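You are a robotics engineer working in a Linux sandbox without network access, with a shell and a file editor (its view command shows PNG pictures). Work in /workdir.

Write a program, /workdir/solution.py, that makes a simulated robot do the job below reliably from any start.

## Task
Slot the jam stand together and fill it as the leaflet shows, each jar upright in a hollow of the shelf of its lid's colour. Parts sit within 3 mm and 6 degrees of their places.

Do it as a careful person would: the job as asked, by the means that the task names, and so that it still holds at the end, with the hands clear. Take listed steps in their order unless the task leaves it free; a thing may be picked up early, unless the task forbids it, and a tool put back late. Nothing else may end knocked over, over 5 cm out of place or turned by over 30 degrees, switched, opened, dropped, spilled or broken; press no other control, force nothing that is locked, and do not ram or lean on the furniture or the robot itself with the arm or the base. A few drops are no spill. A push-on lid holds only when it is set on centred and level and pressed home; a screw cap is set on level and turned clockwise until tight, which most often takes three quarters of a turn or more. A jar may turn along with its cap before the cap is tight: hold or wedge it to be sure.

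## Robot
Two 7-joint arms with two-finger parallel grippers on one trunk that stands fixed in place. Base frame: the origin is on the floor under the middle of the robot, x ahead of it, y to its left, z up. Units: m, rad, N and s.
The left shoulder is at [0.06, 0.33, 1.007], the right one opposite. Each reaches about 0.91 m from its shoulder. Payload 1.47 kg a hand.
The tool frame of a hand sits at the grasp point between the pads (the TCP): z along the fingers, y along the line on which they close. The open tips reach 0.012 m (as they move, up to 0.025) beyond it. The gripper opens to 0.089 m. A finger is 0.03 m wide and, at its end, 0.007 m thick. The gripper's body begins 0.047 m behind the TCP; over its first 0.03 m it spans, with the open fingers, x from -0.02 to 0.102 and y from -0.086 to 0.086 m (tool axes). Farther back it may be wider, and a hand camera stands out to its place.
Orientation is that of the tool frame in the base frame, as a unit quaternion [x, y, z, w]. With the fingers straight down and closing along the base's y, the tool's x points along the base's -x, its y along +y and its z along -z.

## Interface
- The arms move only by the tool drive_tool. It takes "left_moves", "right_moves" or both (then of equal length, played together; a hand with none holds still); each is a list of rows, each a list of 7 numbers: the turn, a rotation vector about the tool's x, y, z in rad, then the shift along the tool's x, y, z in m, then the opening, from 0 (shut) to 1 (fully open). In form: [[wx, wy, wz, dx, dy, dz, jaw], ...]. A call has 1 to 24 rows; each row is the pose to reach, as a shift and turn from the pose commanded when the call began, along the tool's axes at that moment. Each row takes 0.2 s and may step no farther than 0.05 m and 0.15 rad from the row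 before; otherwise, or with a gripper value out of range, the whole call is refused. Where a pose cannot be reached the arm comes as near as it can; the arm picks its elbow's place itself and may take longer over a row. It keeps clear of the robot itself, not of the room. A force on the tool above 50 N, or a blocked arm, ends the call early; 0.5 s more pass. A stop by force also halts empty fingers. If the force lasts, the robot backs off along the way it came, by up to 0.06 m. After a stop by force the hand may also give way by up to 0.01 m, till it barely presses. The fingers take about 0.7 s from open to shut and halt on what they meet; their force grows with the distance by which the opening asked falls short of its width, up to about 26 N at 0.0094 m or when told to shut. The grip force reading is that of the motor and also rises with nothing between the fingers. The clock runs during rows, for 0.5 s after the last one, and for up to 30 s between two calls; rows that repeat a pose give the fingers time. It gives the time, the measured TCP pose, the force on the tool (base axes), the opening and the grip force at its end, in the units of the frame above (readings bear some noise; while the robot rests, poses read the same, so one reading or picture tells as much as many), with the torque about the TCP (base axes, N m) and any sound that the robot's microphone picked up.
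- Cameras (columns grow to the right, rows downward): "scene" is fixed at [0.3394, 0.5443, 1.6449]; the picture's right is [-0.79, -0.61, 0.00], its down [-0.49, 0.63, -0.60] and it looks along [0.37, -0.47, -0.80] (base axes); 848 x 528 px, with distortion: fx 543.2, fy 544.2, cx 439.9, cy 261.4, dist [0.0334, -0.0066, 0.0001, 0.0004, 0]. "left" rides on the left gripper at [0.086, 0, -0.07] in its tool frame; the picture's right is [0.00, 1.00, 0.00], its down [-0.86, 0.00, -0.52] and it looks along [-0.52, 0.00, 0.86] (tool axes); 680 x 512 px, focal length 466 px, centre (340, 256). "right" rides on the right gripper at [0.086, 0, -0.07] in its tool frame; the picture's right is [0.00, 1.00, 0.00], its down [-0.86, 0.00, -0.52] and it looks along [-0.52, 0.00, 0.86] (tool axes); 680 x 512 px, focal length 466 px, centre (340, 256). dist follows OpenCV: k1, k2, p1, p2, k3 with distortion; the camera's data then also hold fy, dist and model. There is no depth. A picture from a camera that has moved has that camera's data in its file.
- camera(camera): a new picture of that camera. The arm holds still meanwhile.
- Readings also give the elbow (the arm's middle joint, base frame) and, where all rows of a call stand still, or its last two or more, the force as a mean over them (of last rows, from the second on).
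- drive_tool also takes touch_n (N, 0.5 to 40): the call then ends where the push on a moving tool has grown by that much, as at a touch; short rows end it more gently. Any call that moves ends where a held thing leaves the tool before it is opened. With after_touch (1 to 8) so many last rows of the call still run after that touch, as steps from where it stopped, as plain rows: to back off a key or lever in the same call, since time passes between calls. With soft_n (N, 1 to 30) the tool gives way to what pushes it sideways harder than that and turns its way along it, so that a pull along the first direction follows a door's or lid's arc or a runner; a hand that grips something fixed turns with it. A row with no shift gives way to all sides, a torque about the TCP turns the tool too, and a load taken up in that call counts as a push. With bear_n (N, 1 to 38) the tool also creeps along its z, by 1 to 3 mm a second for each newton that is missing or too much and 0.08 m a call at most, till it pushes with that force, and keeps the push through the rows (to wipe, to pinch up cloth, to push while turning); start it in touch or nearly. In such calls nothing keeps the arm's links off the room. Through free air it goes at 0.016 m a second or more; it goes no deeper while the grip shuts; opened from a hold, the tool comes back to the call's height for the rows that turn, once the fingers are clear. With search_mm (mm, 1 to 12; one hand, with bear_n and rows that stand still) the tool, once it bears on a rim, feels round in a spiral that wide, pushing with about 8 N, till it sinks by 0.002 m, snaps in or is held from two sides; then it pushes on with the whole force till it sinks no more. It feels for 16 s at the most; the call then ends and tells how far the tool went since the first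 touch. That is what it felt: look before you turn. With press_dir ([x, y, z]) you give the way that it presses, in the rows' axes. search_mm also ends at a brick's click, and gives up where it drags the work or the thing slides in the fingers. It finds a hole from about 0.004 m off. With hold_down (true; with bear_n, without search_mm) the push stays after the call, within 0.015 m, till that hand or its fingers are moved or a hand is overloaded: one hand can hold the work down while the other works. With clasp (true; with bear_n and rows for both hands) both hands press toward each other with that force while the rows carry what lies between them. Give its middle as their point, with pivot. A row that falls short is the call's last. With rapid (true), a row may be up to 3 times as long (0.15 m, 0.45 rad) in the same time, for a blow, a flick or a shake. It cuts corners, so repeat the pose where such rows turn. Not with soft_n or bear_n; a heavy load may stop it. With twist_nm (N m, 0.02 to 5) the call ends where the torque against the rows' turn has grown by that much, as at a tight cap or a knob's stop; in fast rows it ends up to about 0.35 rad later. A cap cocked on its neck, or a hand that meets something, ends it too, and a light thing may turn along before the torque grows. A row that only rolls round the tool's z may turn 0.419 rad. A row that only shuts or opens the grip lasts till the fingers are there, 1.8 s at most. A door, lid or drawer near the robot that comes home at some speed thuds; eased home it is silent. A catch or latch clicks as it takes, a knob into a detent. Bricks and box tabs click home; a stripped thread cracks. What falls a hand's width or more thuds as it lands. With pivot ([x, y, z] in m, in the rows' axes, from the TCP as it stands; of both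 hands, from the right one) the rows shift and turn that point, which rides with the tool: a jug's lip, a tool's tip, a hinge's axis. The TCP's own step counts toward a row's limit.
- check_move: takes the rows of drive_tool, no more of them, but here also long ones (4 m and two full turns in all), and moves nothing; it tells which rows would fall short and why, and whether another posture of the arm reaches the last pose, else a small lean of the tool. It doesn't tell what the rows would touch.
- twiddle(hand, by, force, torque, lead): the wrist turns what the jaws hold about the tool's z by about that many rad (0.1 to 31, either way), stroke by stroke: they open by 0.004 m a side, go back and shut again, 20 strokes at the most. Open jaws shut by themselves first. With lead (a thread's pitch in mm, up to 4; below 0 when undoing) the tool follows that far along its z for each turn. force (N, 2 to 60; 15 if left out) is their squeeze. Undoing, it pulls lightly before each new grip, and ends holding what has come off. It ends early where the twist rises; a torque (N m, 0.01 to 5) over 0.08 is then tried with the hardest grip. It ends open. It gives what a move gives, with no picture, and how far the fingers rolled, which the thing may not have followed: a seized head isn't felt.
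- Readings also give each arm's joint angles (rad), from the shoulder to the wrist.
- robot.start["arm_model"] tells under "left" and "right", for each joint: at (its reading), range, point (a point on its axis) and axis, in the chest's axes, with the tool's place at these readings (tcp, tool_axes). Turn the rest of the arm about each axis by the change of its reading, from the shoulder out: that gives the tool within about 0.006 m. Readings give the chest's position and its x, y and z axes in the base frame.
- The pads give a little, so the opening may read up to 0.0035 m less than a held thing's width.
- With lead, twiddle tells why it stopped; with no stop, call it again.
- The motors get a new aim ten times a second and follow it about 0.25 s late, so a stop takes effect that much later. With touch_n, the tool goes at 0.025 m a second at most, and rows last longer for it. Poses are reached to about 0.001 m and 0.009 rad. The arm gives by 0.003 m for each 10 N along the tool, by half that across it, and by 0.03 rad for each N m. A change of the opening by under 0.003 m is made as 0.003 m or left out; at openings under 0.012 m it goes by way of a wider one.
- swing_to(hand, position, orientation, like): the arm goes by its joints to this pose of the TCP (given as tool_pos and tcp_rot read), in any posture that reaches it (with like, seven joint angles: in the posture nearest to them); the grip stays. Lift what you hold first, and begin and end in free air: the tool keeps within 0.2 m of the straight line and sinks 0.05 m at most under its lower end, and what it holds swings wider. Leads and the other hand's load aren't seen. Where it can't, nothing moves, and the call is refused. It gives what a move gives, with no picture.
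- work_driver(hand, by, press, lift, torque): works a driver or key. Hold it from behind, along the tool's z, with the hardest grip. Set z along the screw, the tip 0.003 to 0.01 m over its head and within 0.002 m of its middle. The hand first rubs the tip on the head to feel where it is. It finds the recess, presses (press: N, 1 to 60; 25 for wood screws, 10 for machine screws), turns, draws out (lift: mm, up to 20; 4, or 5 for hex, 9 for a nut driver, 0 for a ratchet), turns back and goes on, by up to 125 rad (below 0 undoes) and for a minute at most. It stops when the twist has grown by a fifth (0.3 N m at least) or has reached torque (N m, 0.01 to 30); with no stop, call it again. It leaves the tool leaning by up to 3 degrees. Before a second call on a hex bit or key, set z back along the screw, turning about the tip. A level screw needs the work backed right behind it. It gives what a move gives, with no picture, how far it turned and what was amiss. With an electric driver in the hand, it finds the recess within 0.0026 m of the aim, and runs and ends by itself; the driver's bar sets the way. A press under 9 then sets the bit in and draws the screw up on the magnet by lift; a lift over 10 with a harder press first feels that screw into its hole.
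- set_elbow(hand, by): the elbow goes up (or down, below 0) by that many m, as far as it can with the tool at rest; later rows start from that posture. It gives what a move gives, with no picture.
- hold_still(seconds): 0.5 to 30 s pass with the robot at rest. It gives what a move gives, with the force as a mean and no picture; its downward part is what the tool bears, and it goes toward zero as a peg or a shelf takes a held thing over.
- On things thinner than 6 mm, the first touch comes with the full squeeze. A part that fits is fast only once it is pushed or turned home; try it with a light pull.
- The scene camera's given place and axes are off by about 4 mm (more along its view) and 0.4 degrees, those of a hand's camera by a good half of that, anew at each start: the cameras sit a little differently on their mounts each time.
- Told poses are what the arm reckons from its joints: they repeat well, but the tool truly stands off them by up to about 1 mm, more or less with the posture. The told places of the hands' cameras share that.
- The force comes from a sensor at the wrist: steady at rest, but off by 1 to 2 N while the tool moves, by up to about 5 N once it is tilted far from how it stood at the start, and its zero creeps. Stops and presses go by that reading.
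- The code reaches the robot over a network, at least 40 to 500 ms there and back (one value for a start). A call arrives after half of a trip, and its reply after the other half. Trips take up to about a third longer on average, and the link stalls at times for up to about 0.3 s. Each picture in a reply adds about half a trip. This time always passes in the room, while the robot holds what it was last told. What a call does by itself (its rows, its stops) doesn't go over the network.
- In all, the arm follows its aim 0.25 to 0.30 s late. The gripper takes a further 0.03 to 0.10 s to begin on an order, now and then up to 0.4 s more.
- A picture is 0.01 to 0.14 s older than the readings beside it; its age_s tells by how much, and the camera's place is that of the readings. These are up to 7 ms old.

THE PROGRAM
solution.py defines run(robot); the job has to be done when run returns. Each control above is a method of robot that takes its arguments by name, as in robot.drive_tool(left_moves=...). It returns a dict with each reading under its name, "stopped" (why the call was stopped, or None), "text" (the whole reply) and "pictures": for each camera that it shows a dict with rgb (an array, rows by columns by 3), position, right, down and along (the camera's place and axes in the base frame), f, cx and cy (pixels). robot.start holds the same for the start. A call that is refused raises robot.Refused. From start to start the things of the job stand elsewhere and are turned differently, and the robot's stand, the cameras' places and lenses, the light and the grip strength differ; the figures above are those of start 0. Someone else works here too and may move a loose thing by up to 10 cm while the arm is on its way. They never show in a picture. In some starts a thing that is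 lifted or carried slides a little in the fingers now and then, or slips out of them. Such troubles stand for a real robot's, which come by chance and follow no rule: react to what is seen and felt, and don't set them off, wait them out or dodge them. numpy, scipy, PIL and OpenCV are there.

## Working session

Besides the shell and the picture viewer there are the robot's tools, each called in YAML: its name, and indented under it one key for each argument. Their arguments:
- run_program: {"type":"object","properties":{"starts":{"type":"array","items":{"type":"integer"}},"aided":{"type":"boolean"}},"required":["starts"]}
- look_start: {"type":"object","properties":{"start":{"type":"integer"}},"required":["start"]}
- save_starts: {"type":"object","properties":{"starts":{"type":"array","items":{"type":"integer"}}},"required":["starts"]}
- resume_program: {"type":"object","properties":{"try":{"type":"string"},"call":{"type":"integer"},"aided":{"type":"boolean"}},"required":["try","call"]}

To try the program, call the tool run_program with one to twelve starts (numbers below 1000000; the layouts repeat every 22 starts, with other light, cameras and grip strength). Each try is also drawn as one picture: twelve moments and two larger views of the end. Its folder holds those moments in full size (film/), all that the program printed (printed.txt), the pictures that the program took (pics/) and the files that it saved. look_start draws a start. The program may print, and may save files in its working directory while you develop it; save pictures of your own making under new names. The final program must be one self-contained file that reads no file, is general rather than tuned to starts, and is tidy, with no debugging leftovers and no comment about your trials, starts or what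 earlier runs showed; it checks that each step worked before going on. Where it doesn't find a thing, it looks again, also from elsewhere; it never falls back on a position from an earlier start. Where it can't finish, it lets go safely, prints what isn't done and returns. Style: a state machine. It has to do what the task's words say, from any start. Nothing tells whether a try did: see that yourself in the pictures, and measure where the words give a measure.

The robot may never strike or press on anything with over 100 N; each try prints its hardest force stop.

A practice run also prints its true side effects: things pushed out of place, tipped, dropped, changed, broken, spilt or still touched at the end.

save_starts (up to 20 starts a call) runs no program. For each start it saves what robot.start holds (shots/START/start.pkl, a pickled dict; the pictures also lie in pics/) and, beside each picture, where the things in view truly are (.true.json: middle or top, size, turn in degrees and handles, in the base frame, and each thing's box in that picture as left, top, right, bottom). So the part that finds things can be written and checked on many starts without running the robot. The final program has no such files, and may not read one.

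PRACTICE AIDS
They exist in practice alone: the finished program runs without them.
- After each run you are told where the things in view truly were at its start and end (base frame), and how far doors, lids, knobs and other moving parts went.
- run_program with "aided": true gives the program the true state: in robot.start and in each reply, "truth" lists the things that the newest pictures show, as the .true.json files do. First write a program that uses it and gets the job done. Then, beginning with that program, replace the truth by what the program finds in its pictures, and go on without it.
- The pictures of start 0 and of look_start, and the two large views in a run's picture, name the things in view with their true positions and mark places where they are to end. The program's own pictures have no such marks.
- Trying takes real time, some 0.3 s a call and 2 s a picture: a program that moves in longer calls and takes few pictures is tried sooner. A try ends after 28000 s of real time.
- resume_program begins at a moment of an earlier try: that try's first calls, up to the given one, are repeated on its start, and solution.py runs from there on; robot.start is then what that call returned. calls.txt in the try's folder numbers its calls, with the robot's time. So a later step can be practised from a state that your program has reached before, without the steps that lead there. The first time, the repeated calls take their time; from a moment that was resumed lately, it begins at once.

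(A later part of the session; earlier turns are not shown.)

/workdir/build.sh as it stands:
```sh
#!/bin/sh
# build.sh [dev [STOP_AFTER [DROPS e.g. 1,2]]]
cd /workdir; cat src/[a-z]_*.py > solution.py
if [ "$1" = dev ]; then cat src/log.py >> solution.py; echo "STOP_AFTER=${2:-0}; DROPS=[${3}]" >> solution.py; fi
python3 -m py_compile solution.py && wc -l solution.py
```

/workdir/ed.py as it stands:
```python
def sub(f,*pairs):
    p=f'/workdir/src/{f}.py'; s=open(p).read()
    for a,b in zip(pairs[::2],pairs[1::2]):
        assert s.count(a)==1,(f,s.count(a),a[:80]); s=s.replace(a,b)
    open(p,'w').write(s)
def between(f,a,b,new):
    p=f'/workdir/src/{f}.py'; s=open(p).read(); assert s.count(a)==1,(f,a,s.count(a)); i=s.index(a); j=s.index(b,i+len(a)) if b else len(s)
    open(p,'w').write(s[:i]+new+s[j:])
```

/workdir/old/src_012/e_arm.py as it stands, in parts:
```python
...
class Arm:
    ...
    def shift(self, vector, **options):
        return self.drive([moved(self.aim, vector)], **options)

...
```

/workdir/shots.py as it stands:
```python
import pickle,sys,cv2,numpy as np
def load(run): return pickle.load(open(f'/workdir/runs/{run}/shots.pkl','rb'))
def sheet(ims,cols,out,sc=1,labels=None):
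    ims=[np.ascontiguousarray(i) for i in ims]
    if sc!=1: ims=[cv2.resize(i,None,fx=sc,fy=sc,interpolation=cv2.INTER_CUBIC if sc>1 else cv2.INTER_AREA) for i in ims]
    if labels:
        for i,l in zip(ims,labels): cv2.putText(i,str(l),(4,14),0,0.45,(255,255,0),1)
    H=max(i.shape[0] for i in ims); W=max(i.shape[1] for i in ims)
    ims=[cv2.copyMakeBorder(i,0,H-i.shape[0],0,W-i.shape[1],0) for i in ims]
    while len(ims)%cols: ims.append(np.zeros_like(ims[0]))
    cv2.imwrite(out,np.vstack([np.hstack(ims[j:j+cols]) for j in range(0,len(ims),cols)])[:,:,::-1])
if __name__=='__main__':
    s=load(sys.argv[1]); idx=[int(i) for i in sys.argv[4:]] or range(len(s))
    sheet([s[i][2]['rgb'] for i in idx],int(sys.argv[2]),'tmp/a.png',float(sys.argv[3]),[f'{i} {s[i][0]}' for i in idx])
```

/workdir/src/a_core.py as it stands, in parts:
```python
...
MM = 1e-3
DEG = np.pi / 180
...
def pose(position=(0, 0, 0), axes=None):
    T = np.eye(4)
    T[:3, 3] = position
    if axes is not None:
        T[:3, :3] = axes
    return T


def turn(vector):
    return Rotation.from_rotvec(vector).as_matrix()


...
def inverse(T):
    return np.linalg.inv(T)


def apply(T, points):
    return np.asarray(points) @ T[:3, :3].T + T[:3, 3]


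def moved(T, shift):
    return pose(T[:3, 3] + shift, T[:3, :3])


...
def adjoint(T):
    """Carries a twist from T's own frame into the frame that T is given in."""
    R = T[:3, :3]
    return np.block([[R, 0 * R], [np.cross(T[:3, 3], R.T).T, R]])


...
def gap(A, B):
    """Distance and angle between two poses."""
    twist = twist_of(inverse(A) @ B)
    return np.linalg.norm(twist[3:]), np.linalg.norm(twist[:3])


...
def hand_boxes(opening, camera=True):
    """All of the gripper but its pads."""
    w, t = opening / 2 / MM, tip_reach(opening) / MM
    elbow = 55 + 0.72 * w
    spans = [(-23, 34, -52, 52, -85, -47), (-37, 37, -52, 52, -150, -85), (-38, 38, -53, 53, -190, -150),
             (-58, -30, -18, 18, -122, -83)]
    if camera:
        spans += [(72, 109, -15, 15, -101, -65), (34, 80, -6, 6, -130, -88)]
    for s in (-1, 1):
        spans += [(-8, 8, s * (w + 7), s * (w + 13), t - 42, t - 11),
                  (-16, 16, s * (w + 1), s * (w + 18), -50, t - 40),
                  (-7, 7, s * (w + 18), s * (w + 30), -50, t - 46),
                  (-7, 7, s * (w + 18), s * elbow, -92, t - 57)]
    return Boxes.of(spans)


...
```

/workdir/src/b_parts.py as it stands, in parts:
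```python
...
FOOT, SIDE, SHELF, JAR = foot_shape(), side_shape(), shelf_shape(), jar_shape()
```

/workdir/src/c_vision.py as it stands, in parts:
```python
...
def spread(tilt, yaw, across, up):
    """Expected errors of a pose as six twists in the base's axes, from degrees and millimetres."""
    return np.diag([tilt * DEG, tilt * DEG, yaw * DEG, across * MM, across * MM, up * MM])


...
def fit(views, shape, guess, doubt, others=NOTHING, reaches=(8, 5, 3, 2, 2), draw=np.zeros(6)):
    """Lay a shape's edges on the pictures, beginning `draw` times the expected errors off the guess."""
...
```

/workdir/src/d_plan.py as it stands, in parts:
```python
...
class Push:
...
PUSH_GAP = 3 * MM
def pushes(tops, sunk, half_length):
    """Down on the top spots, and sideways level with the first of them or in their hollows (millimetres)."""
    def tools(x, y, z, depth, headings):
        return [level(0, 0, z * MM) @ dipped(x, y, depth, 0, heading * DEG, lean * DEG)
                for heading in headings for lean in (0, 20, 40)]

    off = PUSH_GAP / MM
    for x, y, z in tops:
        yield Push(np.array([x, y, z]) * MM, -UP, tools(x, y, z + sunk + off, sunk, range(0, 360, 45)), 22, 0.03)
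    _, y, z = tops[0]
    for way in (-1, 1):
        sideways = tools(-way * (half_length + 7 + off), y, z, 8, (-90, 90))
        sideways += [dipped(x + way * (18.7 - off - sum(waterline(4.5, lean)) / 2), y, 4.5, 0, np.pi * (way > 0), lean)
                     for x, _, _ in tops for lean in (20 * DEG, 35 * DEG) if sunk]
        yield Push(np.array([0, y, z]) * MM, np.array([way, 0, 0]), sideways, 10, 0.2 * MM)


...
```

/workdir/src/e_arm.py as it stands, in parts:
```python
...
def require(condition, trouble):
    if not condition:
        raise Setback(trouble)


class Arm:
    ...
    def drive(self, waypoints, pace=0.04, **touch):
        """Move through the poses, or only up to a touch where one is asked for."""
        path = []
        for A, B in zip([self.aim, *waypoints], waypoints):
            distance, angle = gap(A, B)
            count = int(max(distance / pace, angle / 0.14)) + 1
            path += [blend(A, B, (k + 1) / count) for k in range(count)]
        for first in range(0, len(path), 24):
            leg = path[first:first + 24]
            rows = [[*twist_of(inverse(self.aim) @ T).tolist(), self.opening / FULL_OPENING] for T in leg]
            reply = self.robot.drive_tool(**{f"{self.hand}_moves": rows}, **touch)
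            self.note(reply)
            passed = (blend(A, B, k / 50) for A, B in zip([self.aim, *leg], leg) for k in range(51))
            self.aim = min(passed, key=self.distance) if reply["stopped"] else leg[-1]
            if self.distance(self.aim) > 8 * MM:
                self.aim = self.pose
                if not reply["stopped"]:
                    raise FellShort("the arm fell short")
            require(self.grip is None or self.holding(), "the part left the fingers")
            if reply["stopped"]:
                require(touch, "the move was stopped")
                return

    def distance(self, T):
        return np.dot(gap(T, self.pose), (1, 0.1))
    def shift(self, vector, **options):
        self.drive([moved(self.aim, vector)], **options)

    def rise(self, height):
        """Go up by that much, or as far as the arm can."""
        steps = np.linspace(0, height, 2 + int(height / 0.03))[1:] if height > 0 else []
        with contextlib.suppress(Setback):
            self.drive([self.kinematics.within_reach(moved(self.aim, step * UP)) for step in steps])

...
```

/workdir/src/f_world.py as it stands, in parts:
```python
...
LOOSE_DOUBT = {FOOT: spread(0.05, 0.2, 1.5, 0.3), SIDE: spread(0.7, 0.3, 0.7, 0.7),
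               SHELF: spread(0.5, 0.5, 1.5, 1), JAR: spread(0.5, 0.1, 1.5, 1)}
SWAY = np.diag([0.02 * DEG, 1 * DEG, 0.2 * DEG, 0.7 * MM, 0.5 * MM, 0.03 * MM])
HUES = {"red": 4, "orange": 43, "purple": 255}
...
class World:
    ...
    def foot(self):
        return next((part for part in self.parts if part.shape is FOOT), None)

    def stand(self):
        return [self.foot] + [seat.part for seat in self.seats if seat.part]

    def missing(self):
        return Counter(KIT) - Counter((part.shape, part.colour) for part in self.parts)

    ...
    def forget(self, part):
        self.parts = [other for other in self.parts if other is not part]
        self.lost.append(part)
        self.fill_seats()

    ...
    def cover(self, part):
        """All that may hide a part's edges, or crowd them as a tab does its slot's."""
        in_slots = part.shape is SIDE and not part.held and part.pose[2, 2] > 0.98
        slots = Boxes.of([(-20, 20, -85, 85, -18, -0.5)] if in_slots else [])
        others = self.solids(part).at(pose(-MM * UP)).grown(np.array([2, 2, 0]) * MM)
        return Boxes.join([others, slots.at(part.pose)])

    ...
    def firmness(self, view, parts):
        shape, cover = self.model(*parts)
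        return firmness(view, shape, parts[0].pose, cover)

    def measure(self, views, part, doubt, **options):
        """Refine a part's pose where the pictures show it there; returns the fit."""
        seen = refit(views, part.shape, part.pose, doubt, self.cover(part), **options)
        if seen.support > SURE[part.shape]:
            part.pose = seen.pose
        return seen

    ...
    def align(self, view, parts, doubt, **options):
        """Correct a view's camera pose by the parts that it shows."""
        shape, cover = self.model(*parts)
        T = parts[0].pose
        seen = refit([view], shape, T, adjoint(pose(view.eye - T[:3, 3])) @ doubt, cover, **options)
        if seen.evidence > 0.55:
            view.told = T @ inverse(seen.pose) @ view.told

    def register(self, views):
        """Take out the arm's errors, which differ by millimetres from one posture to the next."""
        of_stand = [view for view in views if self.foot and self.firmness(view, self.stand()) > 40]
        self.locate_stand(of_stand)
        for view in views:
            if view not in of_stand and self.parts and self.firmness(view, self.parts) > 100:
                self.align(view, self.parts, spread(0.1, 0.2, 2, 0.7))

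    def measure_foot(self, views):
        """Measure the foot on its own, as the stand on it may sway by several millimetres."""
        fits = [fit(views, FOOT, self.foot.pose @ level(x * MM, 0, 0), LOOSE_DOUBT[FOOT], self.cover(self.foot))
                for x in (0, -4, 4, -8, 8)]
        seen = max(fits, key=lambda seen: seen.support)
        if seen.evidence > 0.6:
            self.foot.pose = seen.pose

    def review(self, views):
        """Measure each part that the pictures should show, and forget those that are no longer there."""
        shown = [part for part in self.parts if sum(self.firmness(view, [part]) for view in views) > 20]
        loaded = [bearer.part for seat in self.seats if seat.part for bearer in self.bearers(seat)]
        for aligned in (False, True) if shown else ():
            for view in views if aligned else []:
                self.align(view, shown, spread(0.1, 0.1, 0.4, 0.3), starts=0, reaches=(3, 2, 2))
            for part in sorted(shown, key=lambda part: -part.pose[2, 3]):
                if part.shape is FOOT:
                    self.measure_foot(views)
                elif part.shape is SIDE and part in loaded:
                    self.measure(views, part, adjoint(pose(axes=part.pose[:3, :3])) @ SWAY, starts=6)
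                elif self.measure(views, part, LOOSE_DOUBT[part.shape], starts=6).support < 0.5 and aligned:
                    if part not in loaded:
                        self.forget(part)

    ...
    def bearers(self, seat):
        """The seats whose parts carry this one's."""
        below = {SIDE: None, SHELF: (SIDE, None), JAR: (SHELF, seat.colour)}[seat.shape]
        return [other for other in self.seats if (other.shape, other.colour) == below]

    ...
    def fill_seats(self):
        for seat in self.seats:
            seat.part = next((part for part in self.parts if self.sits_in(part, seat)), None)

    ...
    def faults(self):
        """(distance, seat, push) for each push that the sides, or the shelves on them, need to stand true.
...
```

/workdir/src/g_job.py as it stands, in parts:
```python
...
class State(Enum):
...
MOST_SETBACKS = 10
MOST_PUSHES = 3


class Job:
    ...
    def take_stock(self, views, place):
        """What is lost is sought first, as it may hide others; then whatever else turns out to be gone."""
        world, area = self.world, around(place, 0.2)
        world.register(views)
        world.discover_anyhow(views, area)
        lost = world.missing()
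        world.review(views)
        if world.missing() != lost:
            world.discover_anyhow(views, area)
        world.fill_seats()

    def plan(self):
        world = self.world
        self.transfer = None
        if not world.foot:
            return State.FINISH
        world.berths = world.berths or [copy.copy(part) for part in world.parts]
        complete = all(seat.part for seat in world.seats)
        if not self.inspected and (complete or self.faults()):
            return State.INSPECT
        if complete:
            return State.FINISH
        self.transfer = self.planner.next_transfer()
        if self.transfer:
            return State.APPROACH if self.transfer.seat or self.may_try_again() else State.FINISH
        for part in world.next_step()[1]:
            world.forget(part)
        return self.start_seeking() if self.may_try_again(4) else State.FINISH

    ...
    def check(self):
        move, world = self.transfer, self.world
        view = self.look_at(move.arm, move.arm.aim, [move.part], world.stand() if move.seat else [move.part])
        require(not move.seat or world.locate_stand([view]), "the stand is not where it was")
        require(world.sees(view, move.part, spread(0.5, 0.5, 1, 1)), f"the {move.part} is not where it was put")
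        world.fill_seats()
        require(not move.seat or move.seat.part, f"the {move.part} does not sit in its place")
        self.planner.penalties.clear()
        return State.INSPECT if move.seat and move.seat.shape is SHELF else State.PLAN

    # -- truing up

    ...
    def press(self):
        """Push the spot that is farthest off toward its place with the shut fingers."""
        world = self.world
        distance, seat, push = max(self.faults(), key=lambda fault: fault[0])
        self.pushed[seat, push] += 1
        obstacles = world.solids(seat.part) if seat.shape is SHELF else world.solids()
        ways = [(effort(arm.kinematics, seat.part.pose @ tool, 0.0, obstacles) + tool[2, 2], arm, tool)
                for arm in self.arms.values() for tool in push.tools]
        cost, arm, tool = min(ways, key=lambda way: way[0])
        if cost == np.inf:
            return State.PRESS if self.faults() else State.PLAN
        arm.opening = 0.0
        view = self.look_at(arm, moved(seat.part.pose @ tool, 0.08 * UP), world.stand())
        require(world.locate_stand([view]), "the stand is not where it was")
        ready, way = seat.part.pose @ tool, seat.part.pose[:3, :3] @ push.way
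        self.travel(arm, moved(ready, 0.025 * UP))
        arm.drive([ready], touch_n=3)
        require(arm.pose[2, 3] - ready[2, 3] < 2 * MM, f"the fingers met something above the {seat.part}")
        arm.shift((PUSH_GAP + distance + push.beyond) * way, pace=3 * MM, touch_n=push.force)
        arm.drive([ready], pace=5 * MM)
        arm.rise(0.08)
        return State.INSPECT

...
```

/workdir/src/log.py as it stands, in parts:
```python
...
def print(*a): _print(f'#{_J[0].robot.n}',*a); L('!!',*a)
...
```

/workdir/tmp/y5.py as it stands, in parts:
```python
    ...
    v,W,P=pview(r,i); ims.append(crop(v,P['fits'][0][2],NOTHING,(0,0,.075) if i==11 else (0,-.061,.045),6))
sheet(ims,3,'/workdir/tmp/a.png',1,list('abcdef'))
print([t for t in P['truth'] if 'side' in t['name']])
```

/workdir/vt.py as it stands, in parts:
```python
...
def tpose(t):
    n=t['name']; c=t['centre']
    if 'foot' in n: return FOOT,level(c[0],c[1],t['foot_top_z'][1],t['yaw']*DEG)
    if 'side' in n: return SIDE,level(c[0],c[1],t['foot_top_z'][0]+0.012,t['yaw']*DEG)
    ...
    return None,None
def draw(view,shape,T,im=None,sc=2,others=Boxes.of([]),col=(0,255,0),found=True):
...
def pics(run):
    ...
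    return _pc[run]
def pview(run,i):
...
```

```bash
cd /workdir && python3 - <<'E'
exec(open('/workdir/ed.py').read())
sub('f_world','''    def review(self, views):''','''    def measure_side(self, views, side):
        """Measure a side that is half hidden, beginning from its slots in the foot and the top shelf."""
        seat = next(seat for seat in self.seats if seat.part is side)
        shelf = next(part for part in self.stand() if part.shape is SHELF)
        sway, _, height = apply(inverse(self.foot.pose), shelf.pose[:3, 3])
        side.pose = self.foot.pose @ seat.place @ pose(axes=turn((0, sway / height, 0)))
        self.measure(views, side, adjoint(pose(axes=side.pose[:3, :3])) @ SWAY, starts=0, reaches=(4, 3, 2, 2))

    def review(self, views):''','''self.measure(views, part, adjoint(pose(axes=part.pose[:3, :3])) @ SWAY, starts=6)''','self.measure_side(views, part)',
'SWAY = np.diag([0.02 * DEG, 1 * DEG,','SWAY = np.diag([0.02 * DEG, 0.5 * DEG,')
E
cat > tmp/r2.py <<'E'
import sys; sys.path.insert(0,'/workdir')
exec(open('/workdir/vt.py').read())
run=sys.argv[1]
for i in map(int,sys.argv[2:]):
    P=pics(run); views=[pview(run,k)[0] for k in range(i,i+3)]; W=pview(run,i)[1]; W.fill_seats()
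    tr={}
    for k in range(i,i+3):
        for t in P[k]['truth']: tr[t['name'],tuple(t['centre'])]=t
    F=[tpose(t)[1] for t in tr.values() if 'foot' in t['name']][0]
    print(i,'truth',[(t['name'][:8],np.round(apply(inverse(F),np.array(t['centre']))*1e3,1).tolist(),t['tilt']) for t in tr.values() if 'shelf' in t['name'] or 'side' in t['name']])
    show=lambda: print('   ',[(str(p),np.round(apply(inverse(W.foot.pose),apply(p.pose,(0,0,.046*(p.shape is SIDE))))*1e3,1).tolist()) for p in W.parts if p.shape in (SIDE,SHELF)])
    show(); W.register(views); W.review(views); W.fill_seats(); show()
E
python3 tmp/r2.py 026_start30 59 72 76; (python3 tmp/r1.py $(ls -d runs/026_* | cut -d/ -f2) > tmp/r1a.txt &  python3 tmp/r1.py $(ls -d runs/015_* runs/014_* | cut -d/ -f2) > tmp/r1b.txt; wait); cat tmp/r1a.txt tmp/r1b.txt
```

```text
59 truth [('stepped ', [96.5, -0.8, 47.0], 1), ('stepped ', [-94.2, 1.2, 47.0], 2), ('red jar ', [0.1, -61.0, 42.0], 1), ('orange j', [2.2, 0.3, 69.0], 0), ('purple j', [3.0, 61.1, 105.0], 4)]
    [('side', [-108.2, 3.0, 46.5]), ('purple shelf', [-12.2, 63.6, 100.8]), ('orange shelf', [-12.5, 2.6, 72.7]), ('side', [82.8, 2.5, 46.2]), ('red shelf', [-12.5, -58.5, 46.4])]
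    [('side', [-94.4, -0.1, 46.3]), ('purple shelf', [2.7, 60.8, 108.5]), ('orange shelf', [1.9, -0.2, 73.6]), ('side', [96.8, 0.0, 46.3]), ('red shelf', [1.3, -61.2, 46.7])]
72 truth [('stepped ', [100.6, -1.1, 47.0], 6), ('stepped ', [-91.1, 1.2, 47.0], 6), ('red jar ', [4.3, -61.3, 43.0], 1), ('orange j', [7.3, -0.3, 70.0], 0), ('purple j', [11.2, 60.5, 97.0], 0)]
    [('side', [-106.2, 0.2, 45.9]), ('purple shelf', [-9.3, 60.6, 100.6]), ('orange shelf', [-10.1, -0.2, 72.3]), ('side', [85.0, -0.3, 45.8]), ('red shelf', [-10.6, -61.2, 45.3])]
    [('side', [-90.1, 0.6, 45.6]), ('purple shelf', [11.8, 62.3, 98.9]), ('orange shelf', [8.5, 0.9, 71.3]), ('side', [101.5, -0.0, 45.7]), ('red shelf', [5.8, -60.5, 44.5])]
76 truth [('stepped ', [96.5, -0.8, 47.0], 1), ('stepped ', [-95.5, 0.5, 47.0], 1), ('red jar ', [0.1, -61.0, 42.0], 1), ('orange j', [1.3, 0.6, 77.0], 5), ('purple j', [2.1, 61.4, 97.0], 0)]
    [('side', [-90.0, 0.9, 45.8]), ('purple shelf', [11.8, 62.3, 98.8]), ('orange shelf', [8.5, 1.0, 71.3]), ('side', [98.4, 1.4, 45.9]), ('red shelf', [5.8, -60.5, 44.5])]
026_start23 28:s0.88 e1.1 37:s0.92 e1.7 41:s0.92 e0.9 45:s0.92 e1.7 49:s0.91 e1.3 58:s0.91 e1.1 115:s0.92 e0.7
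026_start26 28:s0.92 e0.5 37:s0.91 e0.7 46:s0.91 e1.1 103:s0.92 e1.1
026_start28 28:s0.84 e0.7 37:s0.87 e1.0 48:s0.88 e1.1 110:s0.89 e1.2
014_start1 28:s0.92 e0.4 LOST0,1 43:s0.93 e0.5
014_start11 28:s0.90 e0.7 LOST0,1 43:s0.93 e0.6 47:s0.93 e0.9 65:s0.93 e1.0 69:s0.94 e1.2
014_start2 33:s0.93 e0.7 42:s0.94 e0.6 51:s0.95 e1.0 108:s0.94 e1.0
014_start3 28:s0.92 e0.3 37:s0.94 e0.7 41:s0.94 e0.2 50:s0.94 e0.6 54:s0.93 e0.6 58:s0.94 e0.6 115:s0.92 e1.0
014_start5 20:s0.85 e0.0 35:s0.88 e0.5 39:s0.88 e0.4 48:s0.91 e0.8 57:s0.92 e0.8 61:s0.92 e0.9 118:s0.93 e0.9
014_start7 28:s0.90 e0.6 37:s0.90 e0.9 46:s0.91 e1.0 50:s0.90 e1.1 107:s0.90 e1.0
014_start8 
014_start9 28:s0.93 e1.3 37:s0.93 e0.7 47:s0.91 e1.2 51:s0.93 e0.7 55:s0.91 e0.7 59:s0.90 e0.7 LOST1,0 63:s0.93 e0.8 LOST-1,0 67:s0.92 e0.9 71:s0.91 e0.7 75:s0.91 e0.9
015_start11 16:s0.91 e0.0 20:s0.91 e0.0 32:s0.86 e0.0 36:s0.85 e0.0 45:s0.90 e0.7 60:s0.93 e1.0 64:s0.93 e0.4 73:s0.93 e1.1 135:s0.94 e1.1
015_start12 28:s0.87 e1.2 37:s0.89 e0.9 41:s0.89 e0.8 56:s0.91 e0.7 113:s0.92 e0.7
015_start16 28:s0.91 e0.3 37:s0.92 e0.7 46:s0.93 e0.8 103:s0.92 e0.6
015_start18 28:s0.91 e0.3 43:s0.92 e0.7 52:s0.93 e0.9 109:s0.93 e1.1
015_start20 45:s0.88 e1.0 54:s0.88 e0.9 80:s0.88 e0.9 119:s0.88 e0.8
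015_start4 28:s0.95 e0.5 37:s0.94 e0.6 46:s0.93 e0.9 103:s0.94 e1.1
015_start6 28:s0.84 e0.3 37:s0.86 e1.2 46:s0.88 e1.1 114:s0.89 e1.1
015_start9 28:s0.92 e0.4 37:s0.93 e0.8 LOST0,1 46:s0.93 e0.7 50:s0.93 e0.8 LOST0,1 59:s0.93 e0.7 116:s0.93 e0.6
mean [ 0.11 -0.19 -0.07] rms [0.42 0.44 0.39] support 0.91366595Traceback (most recent call last):
  File "/workdir/tmp/r2.py", line 12, in <module>
    show(); W.register(views); W.review(views); W.fill_seats(); show()
                               ~~~~~~~~^^^^^^^
  File "<string>", line 293, in review
  File "<string>", line 276, in measure_side
StopIteration
Traceback (most recent call last):
  File "/workdir/tmp/r1.py", line 16, in <module>
    W.review(views); W.fill_seats()
    ~~~~~~~~^^^^^^^
  File "<string>", line 293, in review
  File "<string>", line 276, in measure_side
StopIteration
```

```bash
cd /workdir && python3 - <<'E'
exec(open('/workdir/ed.py').read())
between('f_world','    def review(self, views):','    # -- the stand','''    def review(self, views):
        """Measure each part that the pictures should show, and forget those that are no longer there."""
        shown = [part for part in self.parts if sum(self.firmness(view, [part]) for view in views) > 20]
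        loaded = [bearer.part for seat in self.seats if seat.part for bearer in self.bearers(seat)]
        support = {}
        for aligned in (False, True) if shown else ():
            for view in views if aligned else []:
                self.align(view, shown, spread(0.1, 0.1, 0.4, 0.3), starts=0, reaches=(3, 2, 2))
            for part in sorted(shown, key=lambda part: (part.shape is SIDE, -part.pose[2, 3])):
                if part.shape is FOOT:
                    self.measure_foot(views)
                elif part.shape is SIDE and part in loaded:
                    self.measure_side(views, part)
                else:
                    support[part] = self.measure(views, part, LOOSE_DOUBT[part.shape], starts=6).support
        for part in support:
            if support[part] < 0.5 and part not in loaded:
                self.forget(part)

''')
E
cat > tmp/r3.py <<'E'
import sys; sys.path.insert(0,'/workdir')
exec(open('/workdir/vt.py').read())
ims=[]
for a in sys.argv[1:]:
    run,i=a.split(':'); i=int(i); run=run.replace('_','_start')
    P=pics(run); views=[pview(run,k)[0] for k in range(i,i+3)]; W=pview(run,i)[1]; W.fill_seats()
    W.register(views); W.review(views)
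    for p in W.lost:
        print(a,p,p.pose[:3,3],[(round(W.firmness(v,[p])),round(fit([v],p.shape,p.pose,LOOSE_DOUBT[p.shape],W.cover(p)).support,2)) for v in views])
        ims+=[draw(v,p.shape,p.pose,None,1,W.cover(p)) for v in views]
if ims: sheet(ims,3,'/workdir/tmp/a.png',1)
E
python3 tmp/r3.py 015_9:37 014_11:28 014_1:28
```

```text
015_9:37 orange jar [ 0.74 -0.33  0.8 ] [(0, 0.0), (21, np.float32(0.46)), (9, np.float32(0.61))]
014_11:28 orange jar [ 0.55 -0.56  0.8 ] [(0, 0.0), (30, np.float32(0.46)), (21, np.float32(0.55))]
014_1:28 red shelf [ 0.7  -0.55  0.77] [(0, 0.0), (0, 0.0), (49, np.float32(0.16))]
```

View /workdir/tmp/a.png

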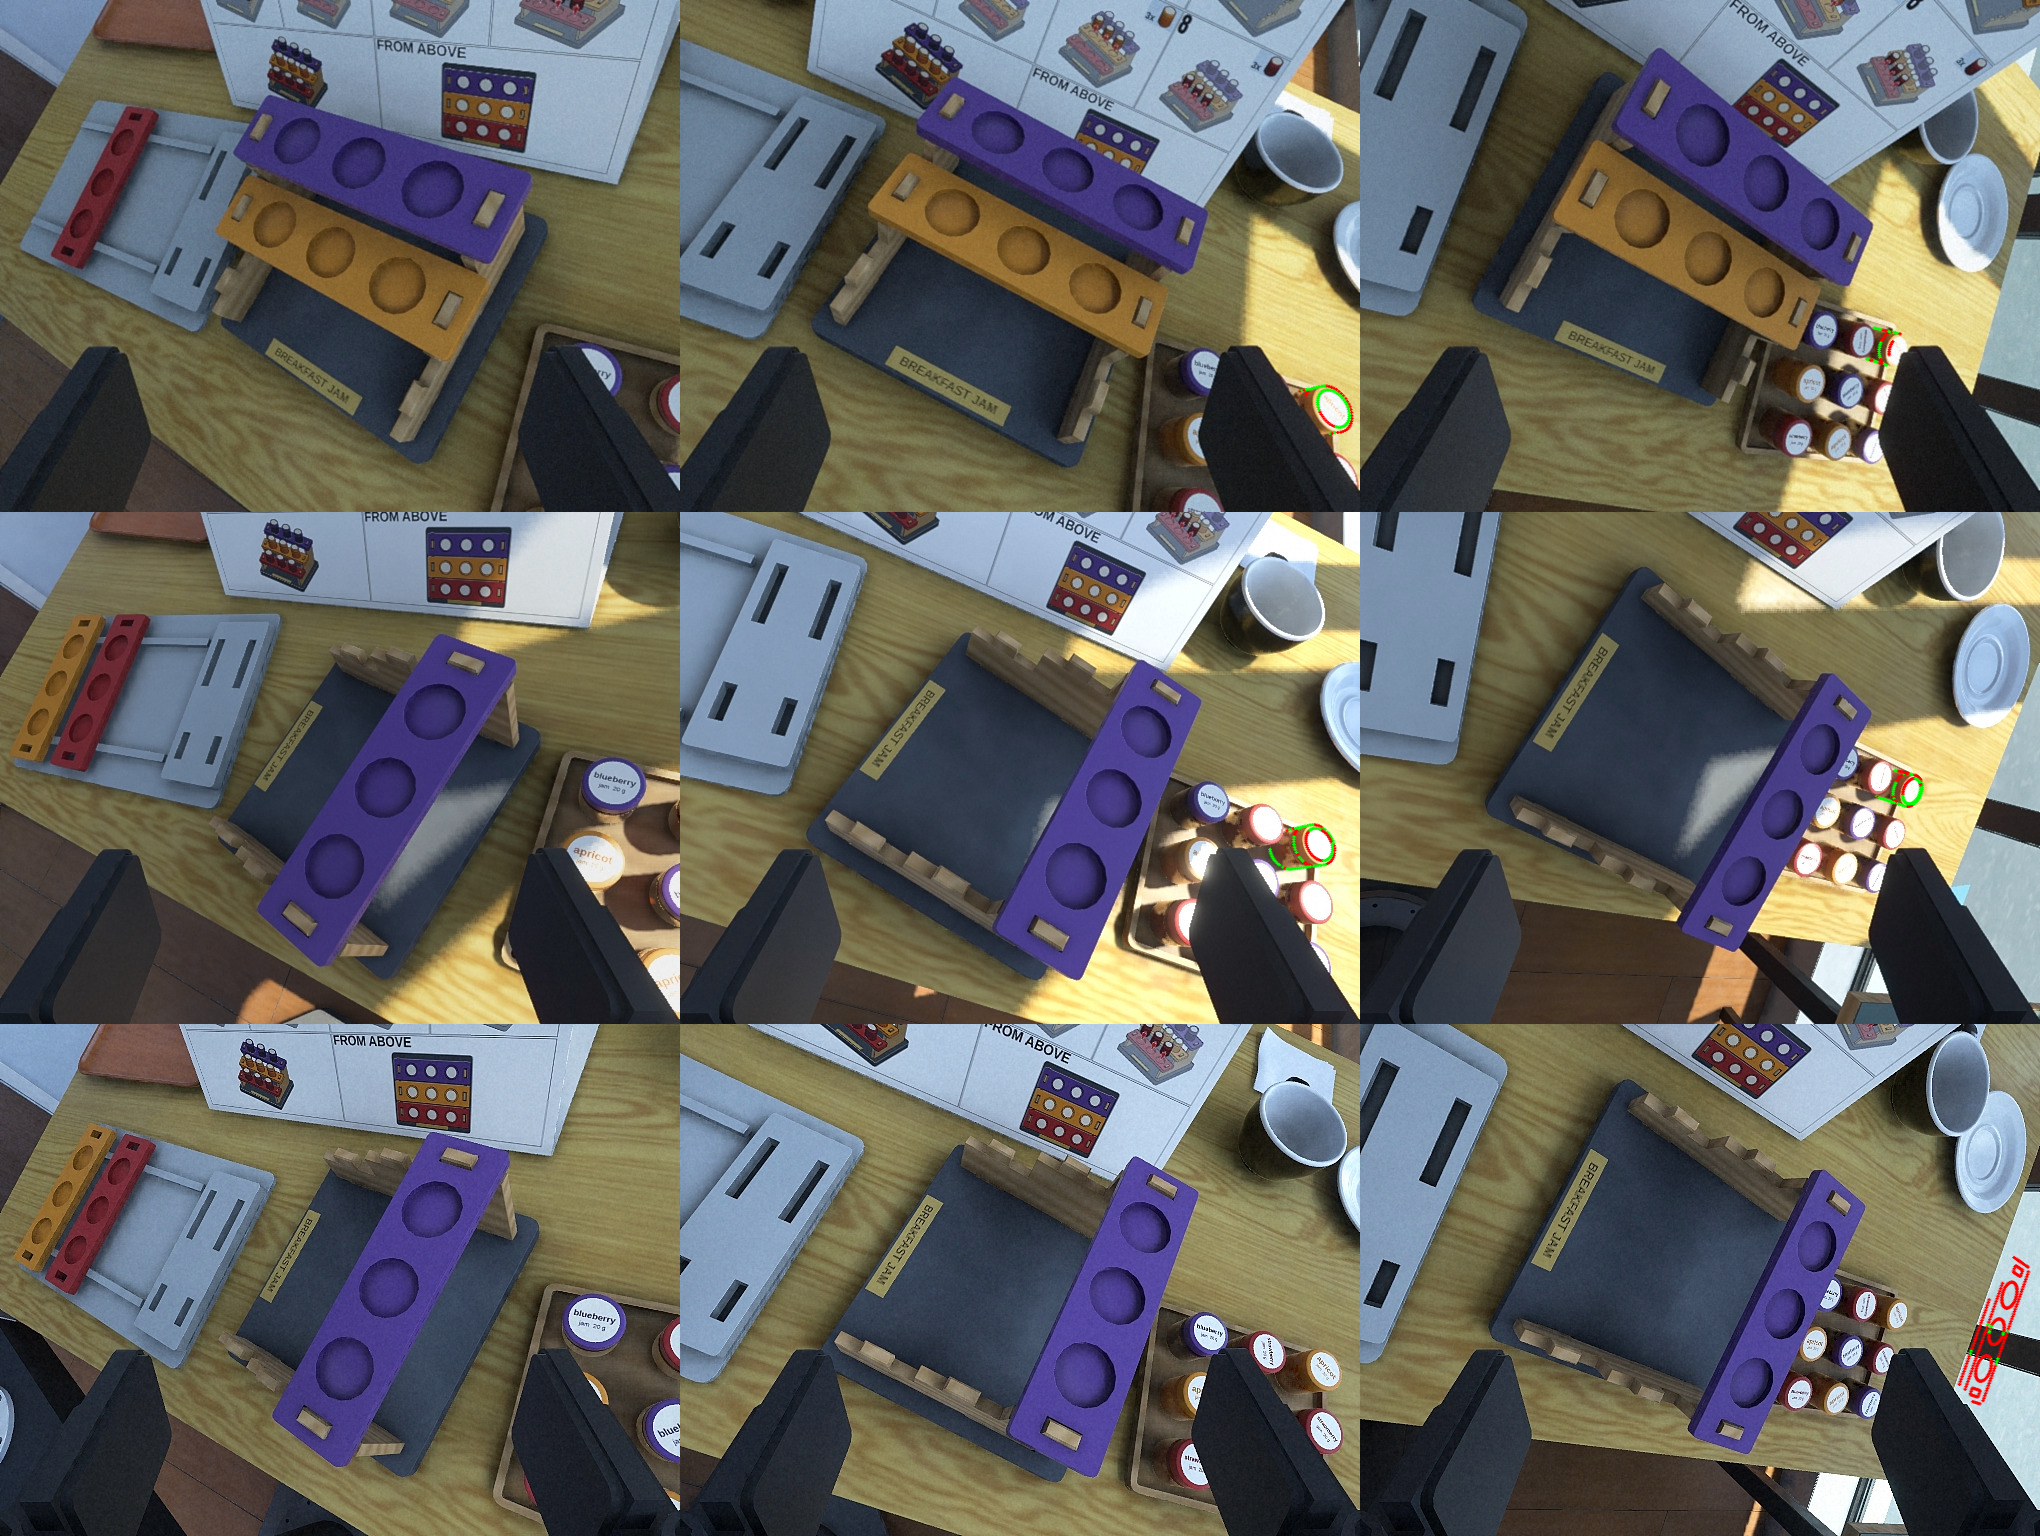

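```bash
cd /workdir && python3 - <<'E'
exec(open('/workdir/ed.py').read())
sub('f_world','''    def review(self, views):
        """Measure each part that the pictures should show, and forget those that are no longer there."""
        shown = [part for part in self.parts if sum(self.firmness(view, [part]) for view in views) > 20]
''','''    def review(self, views, place):
        """Measure each part near a place that the pictures should show, and forget those that are gone."""
        near = [part for part in self.parts if np.linalg.norm(part.pose[:2, 3] - place[:2]) < 0.2]
        shown = [part for part in near if sum(self.firmness(view, [part]) for view in views) > 20]
''')
sub('g_job','world.review(views)','world.review(views, place)',
'''        arm.shift((PUSH_GAP + distance + push.beyond) * way, pace=3 * MM, touch_n=push.force)
''','''        arm.push((PUSH_GAP + min(distance, LONGEST_PUSH) + push.beyond) * way, push.force)
''','MOST_PUSHES = 3\n','MOST_PUSHES = 3\nLONGEST_PUSH = 4 * MM\n',
'''        self.planner.penalties.clear()
''','''        self.planner.penalties.clear()
        if move.part.shape is not JAR or world.complete():
            self.pushed.clear()
''','''        complete = all(seat.part for seat in world.seats)
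        if not self.inspected and (complete or self.faults()):
            return State.INSPECT
        if complete:
''','''        if not self.inspected and (world.complete() or self.faults()):
            return State.INSPECT
        if world.complete():
''')
sub('f_world','''    def missing(self):''','''    def complete(self):
        return all(seat.part for seat in self.seats)

    def missing(self):''')
sub('e_arm','''    def rise(self, height):''','''    def push(self, vector, force):
        """Move by the vector with at most that force, making up for what the arm gives."""
        way, goal = vector / np.linalg.norm(vector), self.aim[:3, 3] + vector
        for _ in range(3):
            short = (goal - self.pose[:3, 3]) @ way
            aim = moved(self.aim, short * way)
            if short > 0.6 * MM:
                self.drive([aim], pace=3 * MM, touch_n=force)
            if gap(self.aim, aim)[0] > 0.3 * MM:
                return

    def rise(self, height):''')
sub('a_core','t - 42, t - 11)','t - 42, t - 8)')
sub('d_plan','''        sideways = tools(-way * (half_length + 7 + off), y, z, 8, (-90, 90))
''','''        sideways = tools(-way * (half_length + 7 + off), y, z, 5.5, (-90, 90))
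''','sideways, 10, 0.2 * MM)','sideways, 10, 0.0)')
E
cat tmp/p3.py; (python3 tmp/p3.py 0 1 2 3 4 5 6 7 8 9 10 > tmp/pa.txt & python3 tmp/p3.py 11 12 13 14 15 16 17 18 19 20 21 > tmp/pb.txt; wait); cat tmp/pa.txt tmp/pb.txt | cut -c1-250
```

```text
exec(open('/workdir/vt.py').read())
class R: pass
def desc(t):
    g=t.grasp; lean=np.degrees(np.arccos(-g.tool[2,2])); return f"{'' if t.seat else 'RELAY>'}{t.arm.hand[0].upper()}{lean:.0f}w{g.width*1e3:.0f}@{g.tool[1 if t.part.shape is SIDE else 0,3]*1e3:.0f}:{t.cost:.1f} "
def job_of(n):
    r=R(); r.start=pickle.load(open(f'/workdir/shots/{n}/start.pkl','rb')); J=Job(r); W=J.world
    W.parts=[Part(p.shape,p.name.split()[0] if p.shape in(SHELF,JAR) else None,p.pose) for p in parts_of(n)]
    W.berths=[copy.copy(p) for p in W.parts]; return J,W
if __name__=='__main__':
  for n in ([int(a) for a in sys.argv[1:]] or range(22)):
    J,W=job_of(n); line=f'{n} '; t0=time.time(); worst=None
    for k in range(20):
        if all(s.part for s in W.seats): break
        t=J.planner.next_transfer()
        if not t: line+=f'NONE({len(W.stand())-1},{sum(W.missing().values())})'; break
        if t.part.shape is not JAR: line+=desc(t)
        elif not worst or t.cost>worst.cost: worst=t
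        t.part.pose=t.end; W.fill_seats()
    print(line,'|',worst and desc(worst),f'{time.time()-t0:.0f}s',flush=True)
0 R60w9@-74:3.6 R45w9@-4:0.7 L30w58@-2:0.6 L30w10@-2:1.4 L42w10@-6:1.8  | R10w38@-2:1.0  12s
1 R30w9@27:0.7 R15w9@4:0.5 L0w58@0:0.4 L0w16@0:0.7 L0w16@0:0.8  | R10w38@-2:0.9  22s
2 R0w9@35:0.8 R15w9@4:0.5 R0w58@0:0.4 L0w16@0:1.0 R0w16@0:0.7  | R10w38@-2:1.1  26s
3 R30w9@27:0.7 R15w9@4:0.5 L20w58@-3:0.5 L0w16@0:0.7 L0w16@0:0.7  | R10w38@-2:0.8  20s
4 R15w9@31:0.7 R15w9@4:0.5 L0w58@0:0.4 L0w16@0:0.7 L0w16@0:0.7  | R10w38@-2:0.9  23s
5 R30w22@-0:1.5 L15w9@4:0.5 L30w58@-2:0.6 L20w10@0:1.1 L20w10@0:1.1  | R10w38@-2:0.9  17s
6 L30w9@27:0.7 L15w9@4:0.5 L20w58@-3:0.5 L0w16@0:0.7 L0w16@0:0.7  | R10w38@-2:0.9  22s
7 R30w9@27:0.7 L15w9@4:0.5 L0w58@0:0.5 L0w16@0:0.7 L0w16@0:0.7  | R10w38@-2:0.9  21s
8 L30w22@0:1.5 R15w9@4:0.5 L0w58@0:0.4 L0w32@29:1.0 L30w10@-2:1.7  | R10w38@-2:0.9  18s
9 L30w9@-33:0.9 L15w9@4:0.5 R55w58@-64:2.7 L30w10@-2:1.6 L0w16@0:0.7  | R30w38@-6:1.4  14s
10 R30w9@27:0.7 R15w9@4:0.5 R30w58@-2:0.6 RELAY>L20w58@-3:2.3 R20w10@-0:1.3 L30w10@-2:1.3  | R10w38@-2:0.8  16s
11 L30w9@27:0.7 R15w9@4:0.5 R20w58@-3:0.5 L20w10@0:1.2 L20w10@0:1.1  | R10w38@-2:1.0  17s
12 R30w9@27:0.8 R15w9@4:0.5 L0w58@0:0.4 L0w16@0:0.7 L0w32@29:1.0  | R10w38@-2:0.9  18s
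13 L30w9@27:0.7 L15w9@4:0.5 L20w58@-3:0.5 L0w16@0:0.7 L0w16@0:0.7  | R10w38@-2:1.0  17s
14 R15w9@31:0.7 L15w9@4:0.5 R30w58@-2:0.5 L20w10@-0:1.1 L0w16@0:0.7  | R10w38@-2:0.9  21s
15 R15w9@31:0.7 R15w9@4:0.5 R20w58@-3:0.4 RELAY>L42w58@-62:2.7 R0w16@0:0.7 R30w10@-2:1.5  | R10w38@-2:0.9  17s
16 L30w9@27:0.7 L15w9@4:0.5 L20w58@3:0.4 L0w16@0:0.7 L0w16@0:0.7  | R10w38@-2:0.9  20s
17 R30w9@27:0.7 R15w9@4:0.5 L20w58@-3:0.5 L0w16@0:0.7 L0w16@0:0.7  | R10w38@-2:0.9  22s
18 R15w9@31:0.7 R15w9@4:0.5 R20w58@-3:0.4 RELAY>L42w58@-33:2.2 R0w16@0:0.8 R20w10@-0:1.2  | R10w38@-2:0.9  18s
19 L30w9@27:0.7 R15w9@4:0.5 L20w58@-3:0.5 L0w16@0:0.7 L0w16@0:0.7  | R10w38@-2:0.9  21s
20 R30w9@27:0.7 R15w9@4:0.5 R30w58@-2:1.2 RELAY>L0w58@0:2.0 R20w10@-0:1.1 L30w10@-2:1.6  | R10w38@-2:0.9  15s
21 R30w9@27:0.7 L15w9@4:0.5 R42w58@-4:0.7 L20w10@-0:1.1 L0w16@0:0.7  | R10w38@-2:0.9  17s
```

```bash
cd /workdir && python3 - <<'E'
exec(open('/workdir/ed.py').read())
between('e_arm','    def push(self, vector, force):','    def rise(self, height):','''    def push(self, vector, force):
        """Move by the vector with at most that force, making up for what the arm gives."""
        way, goal = vector / np.linalg.norm(vector), self.aim[:3, 3] + vector
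        for _ in range(3):
            short = (goal - self.pose[:3, 3]) @ way
            if short < 0.6 * MM or not self.shift(short * way, pace=3 * MM, touch_n=force):
                return

''')
sub('e_arm','''"""Move through the poses, or only up to a touch where one is asked for."""''','''"""Move through the poses; False if a touch that was asked for has ended the move."""''',
'''                require(touch, "the move was stopped")
                return
''','''                require(touch, "the move was stopped")
                return False
        return True
''','        self.drive([moved(self.aim, vector)], **options)','        return self.drive([moved(self.aim, vector)], **options)')
E
sed -i 's/W.review(views)/W.review(views,W.foot.pose[:3,3])/' tmp/r[123].py; python3 tmp/r1.py 026_start30 026_start28 015_start9; ./build.sh dev
```

```text
026_start30 28:s0.90 e0.6 37:s0.92 e0.9 41:s0.92 e0.6 55:s0.94 e1.2 59:s0.93 e0.8 LOST1,0 68:s0.94 e0.9 72:s0.88 e4.1 76:s0.28 e12.5 LOST1,1
026_start28 28:s0.84 e0.7 37:s0.87 e1.0 48:s0.88 e1.1 110:s0.89 e1.2
015_start9 28:s0.92 e0.4 37:s0.93 e0.8 46:s0.93 e0.7 50:s0.93 e0.8 59:s0.94 e0.7 116:s0.92 e0.6
mean [-0.15 -0.02 -0.84] rms [1.9  0.55 1.98] support 0.8766976
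2072 solution.py
```

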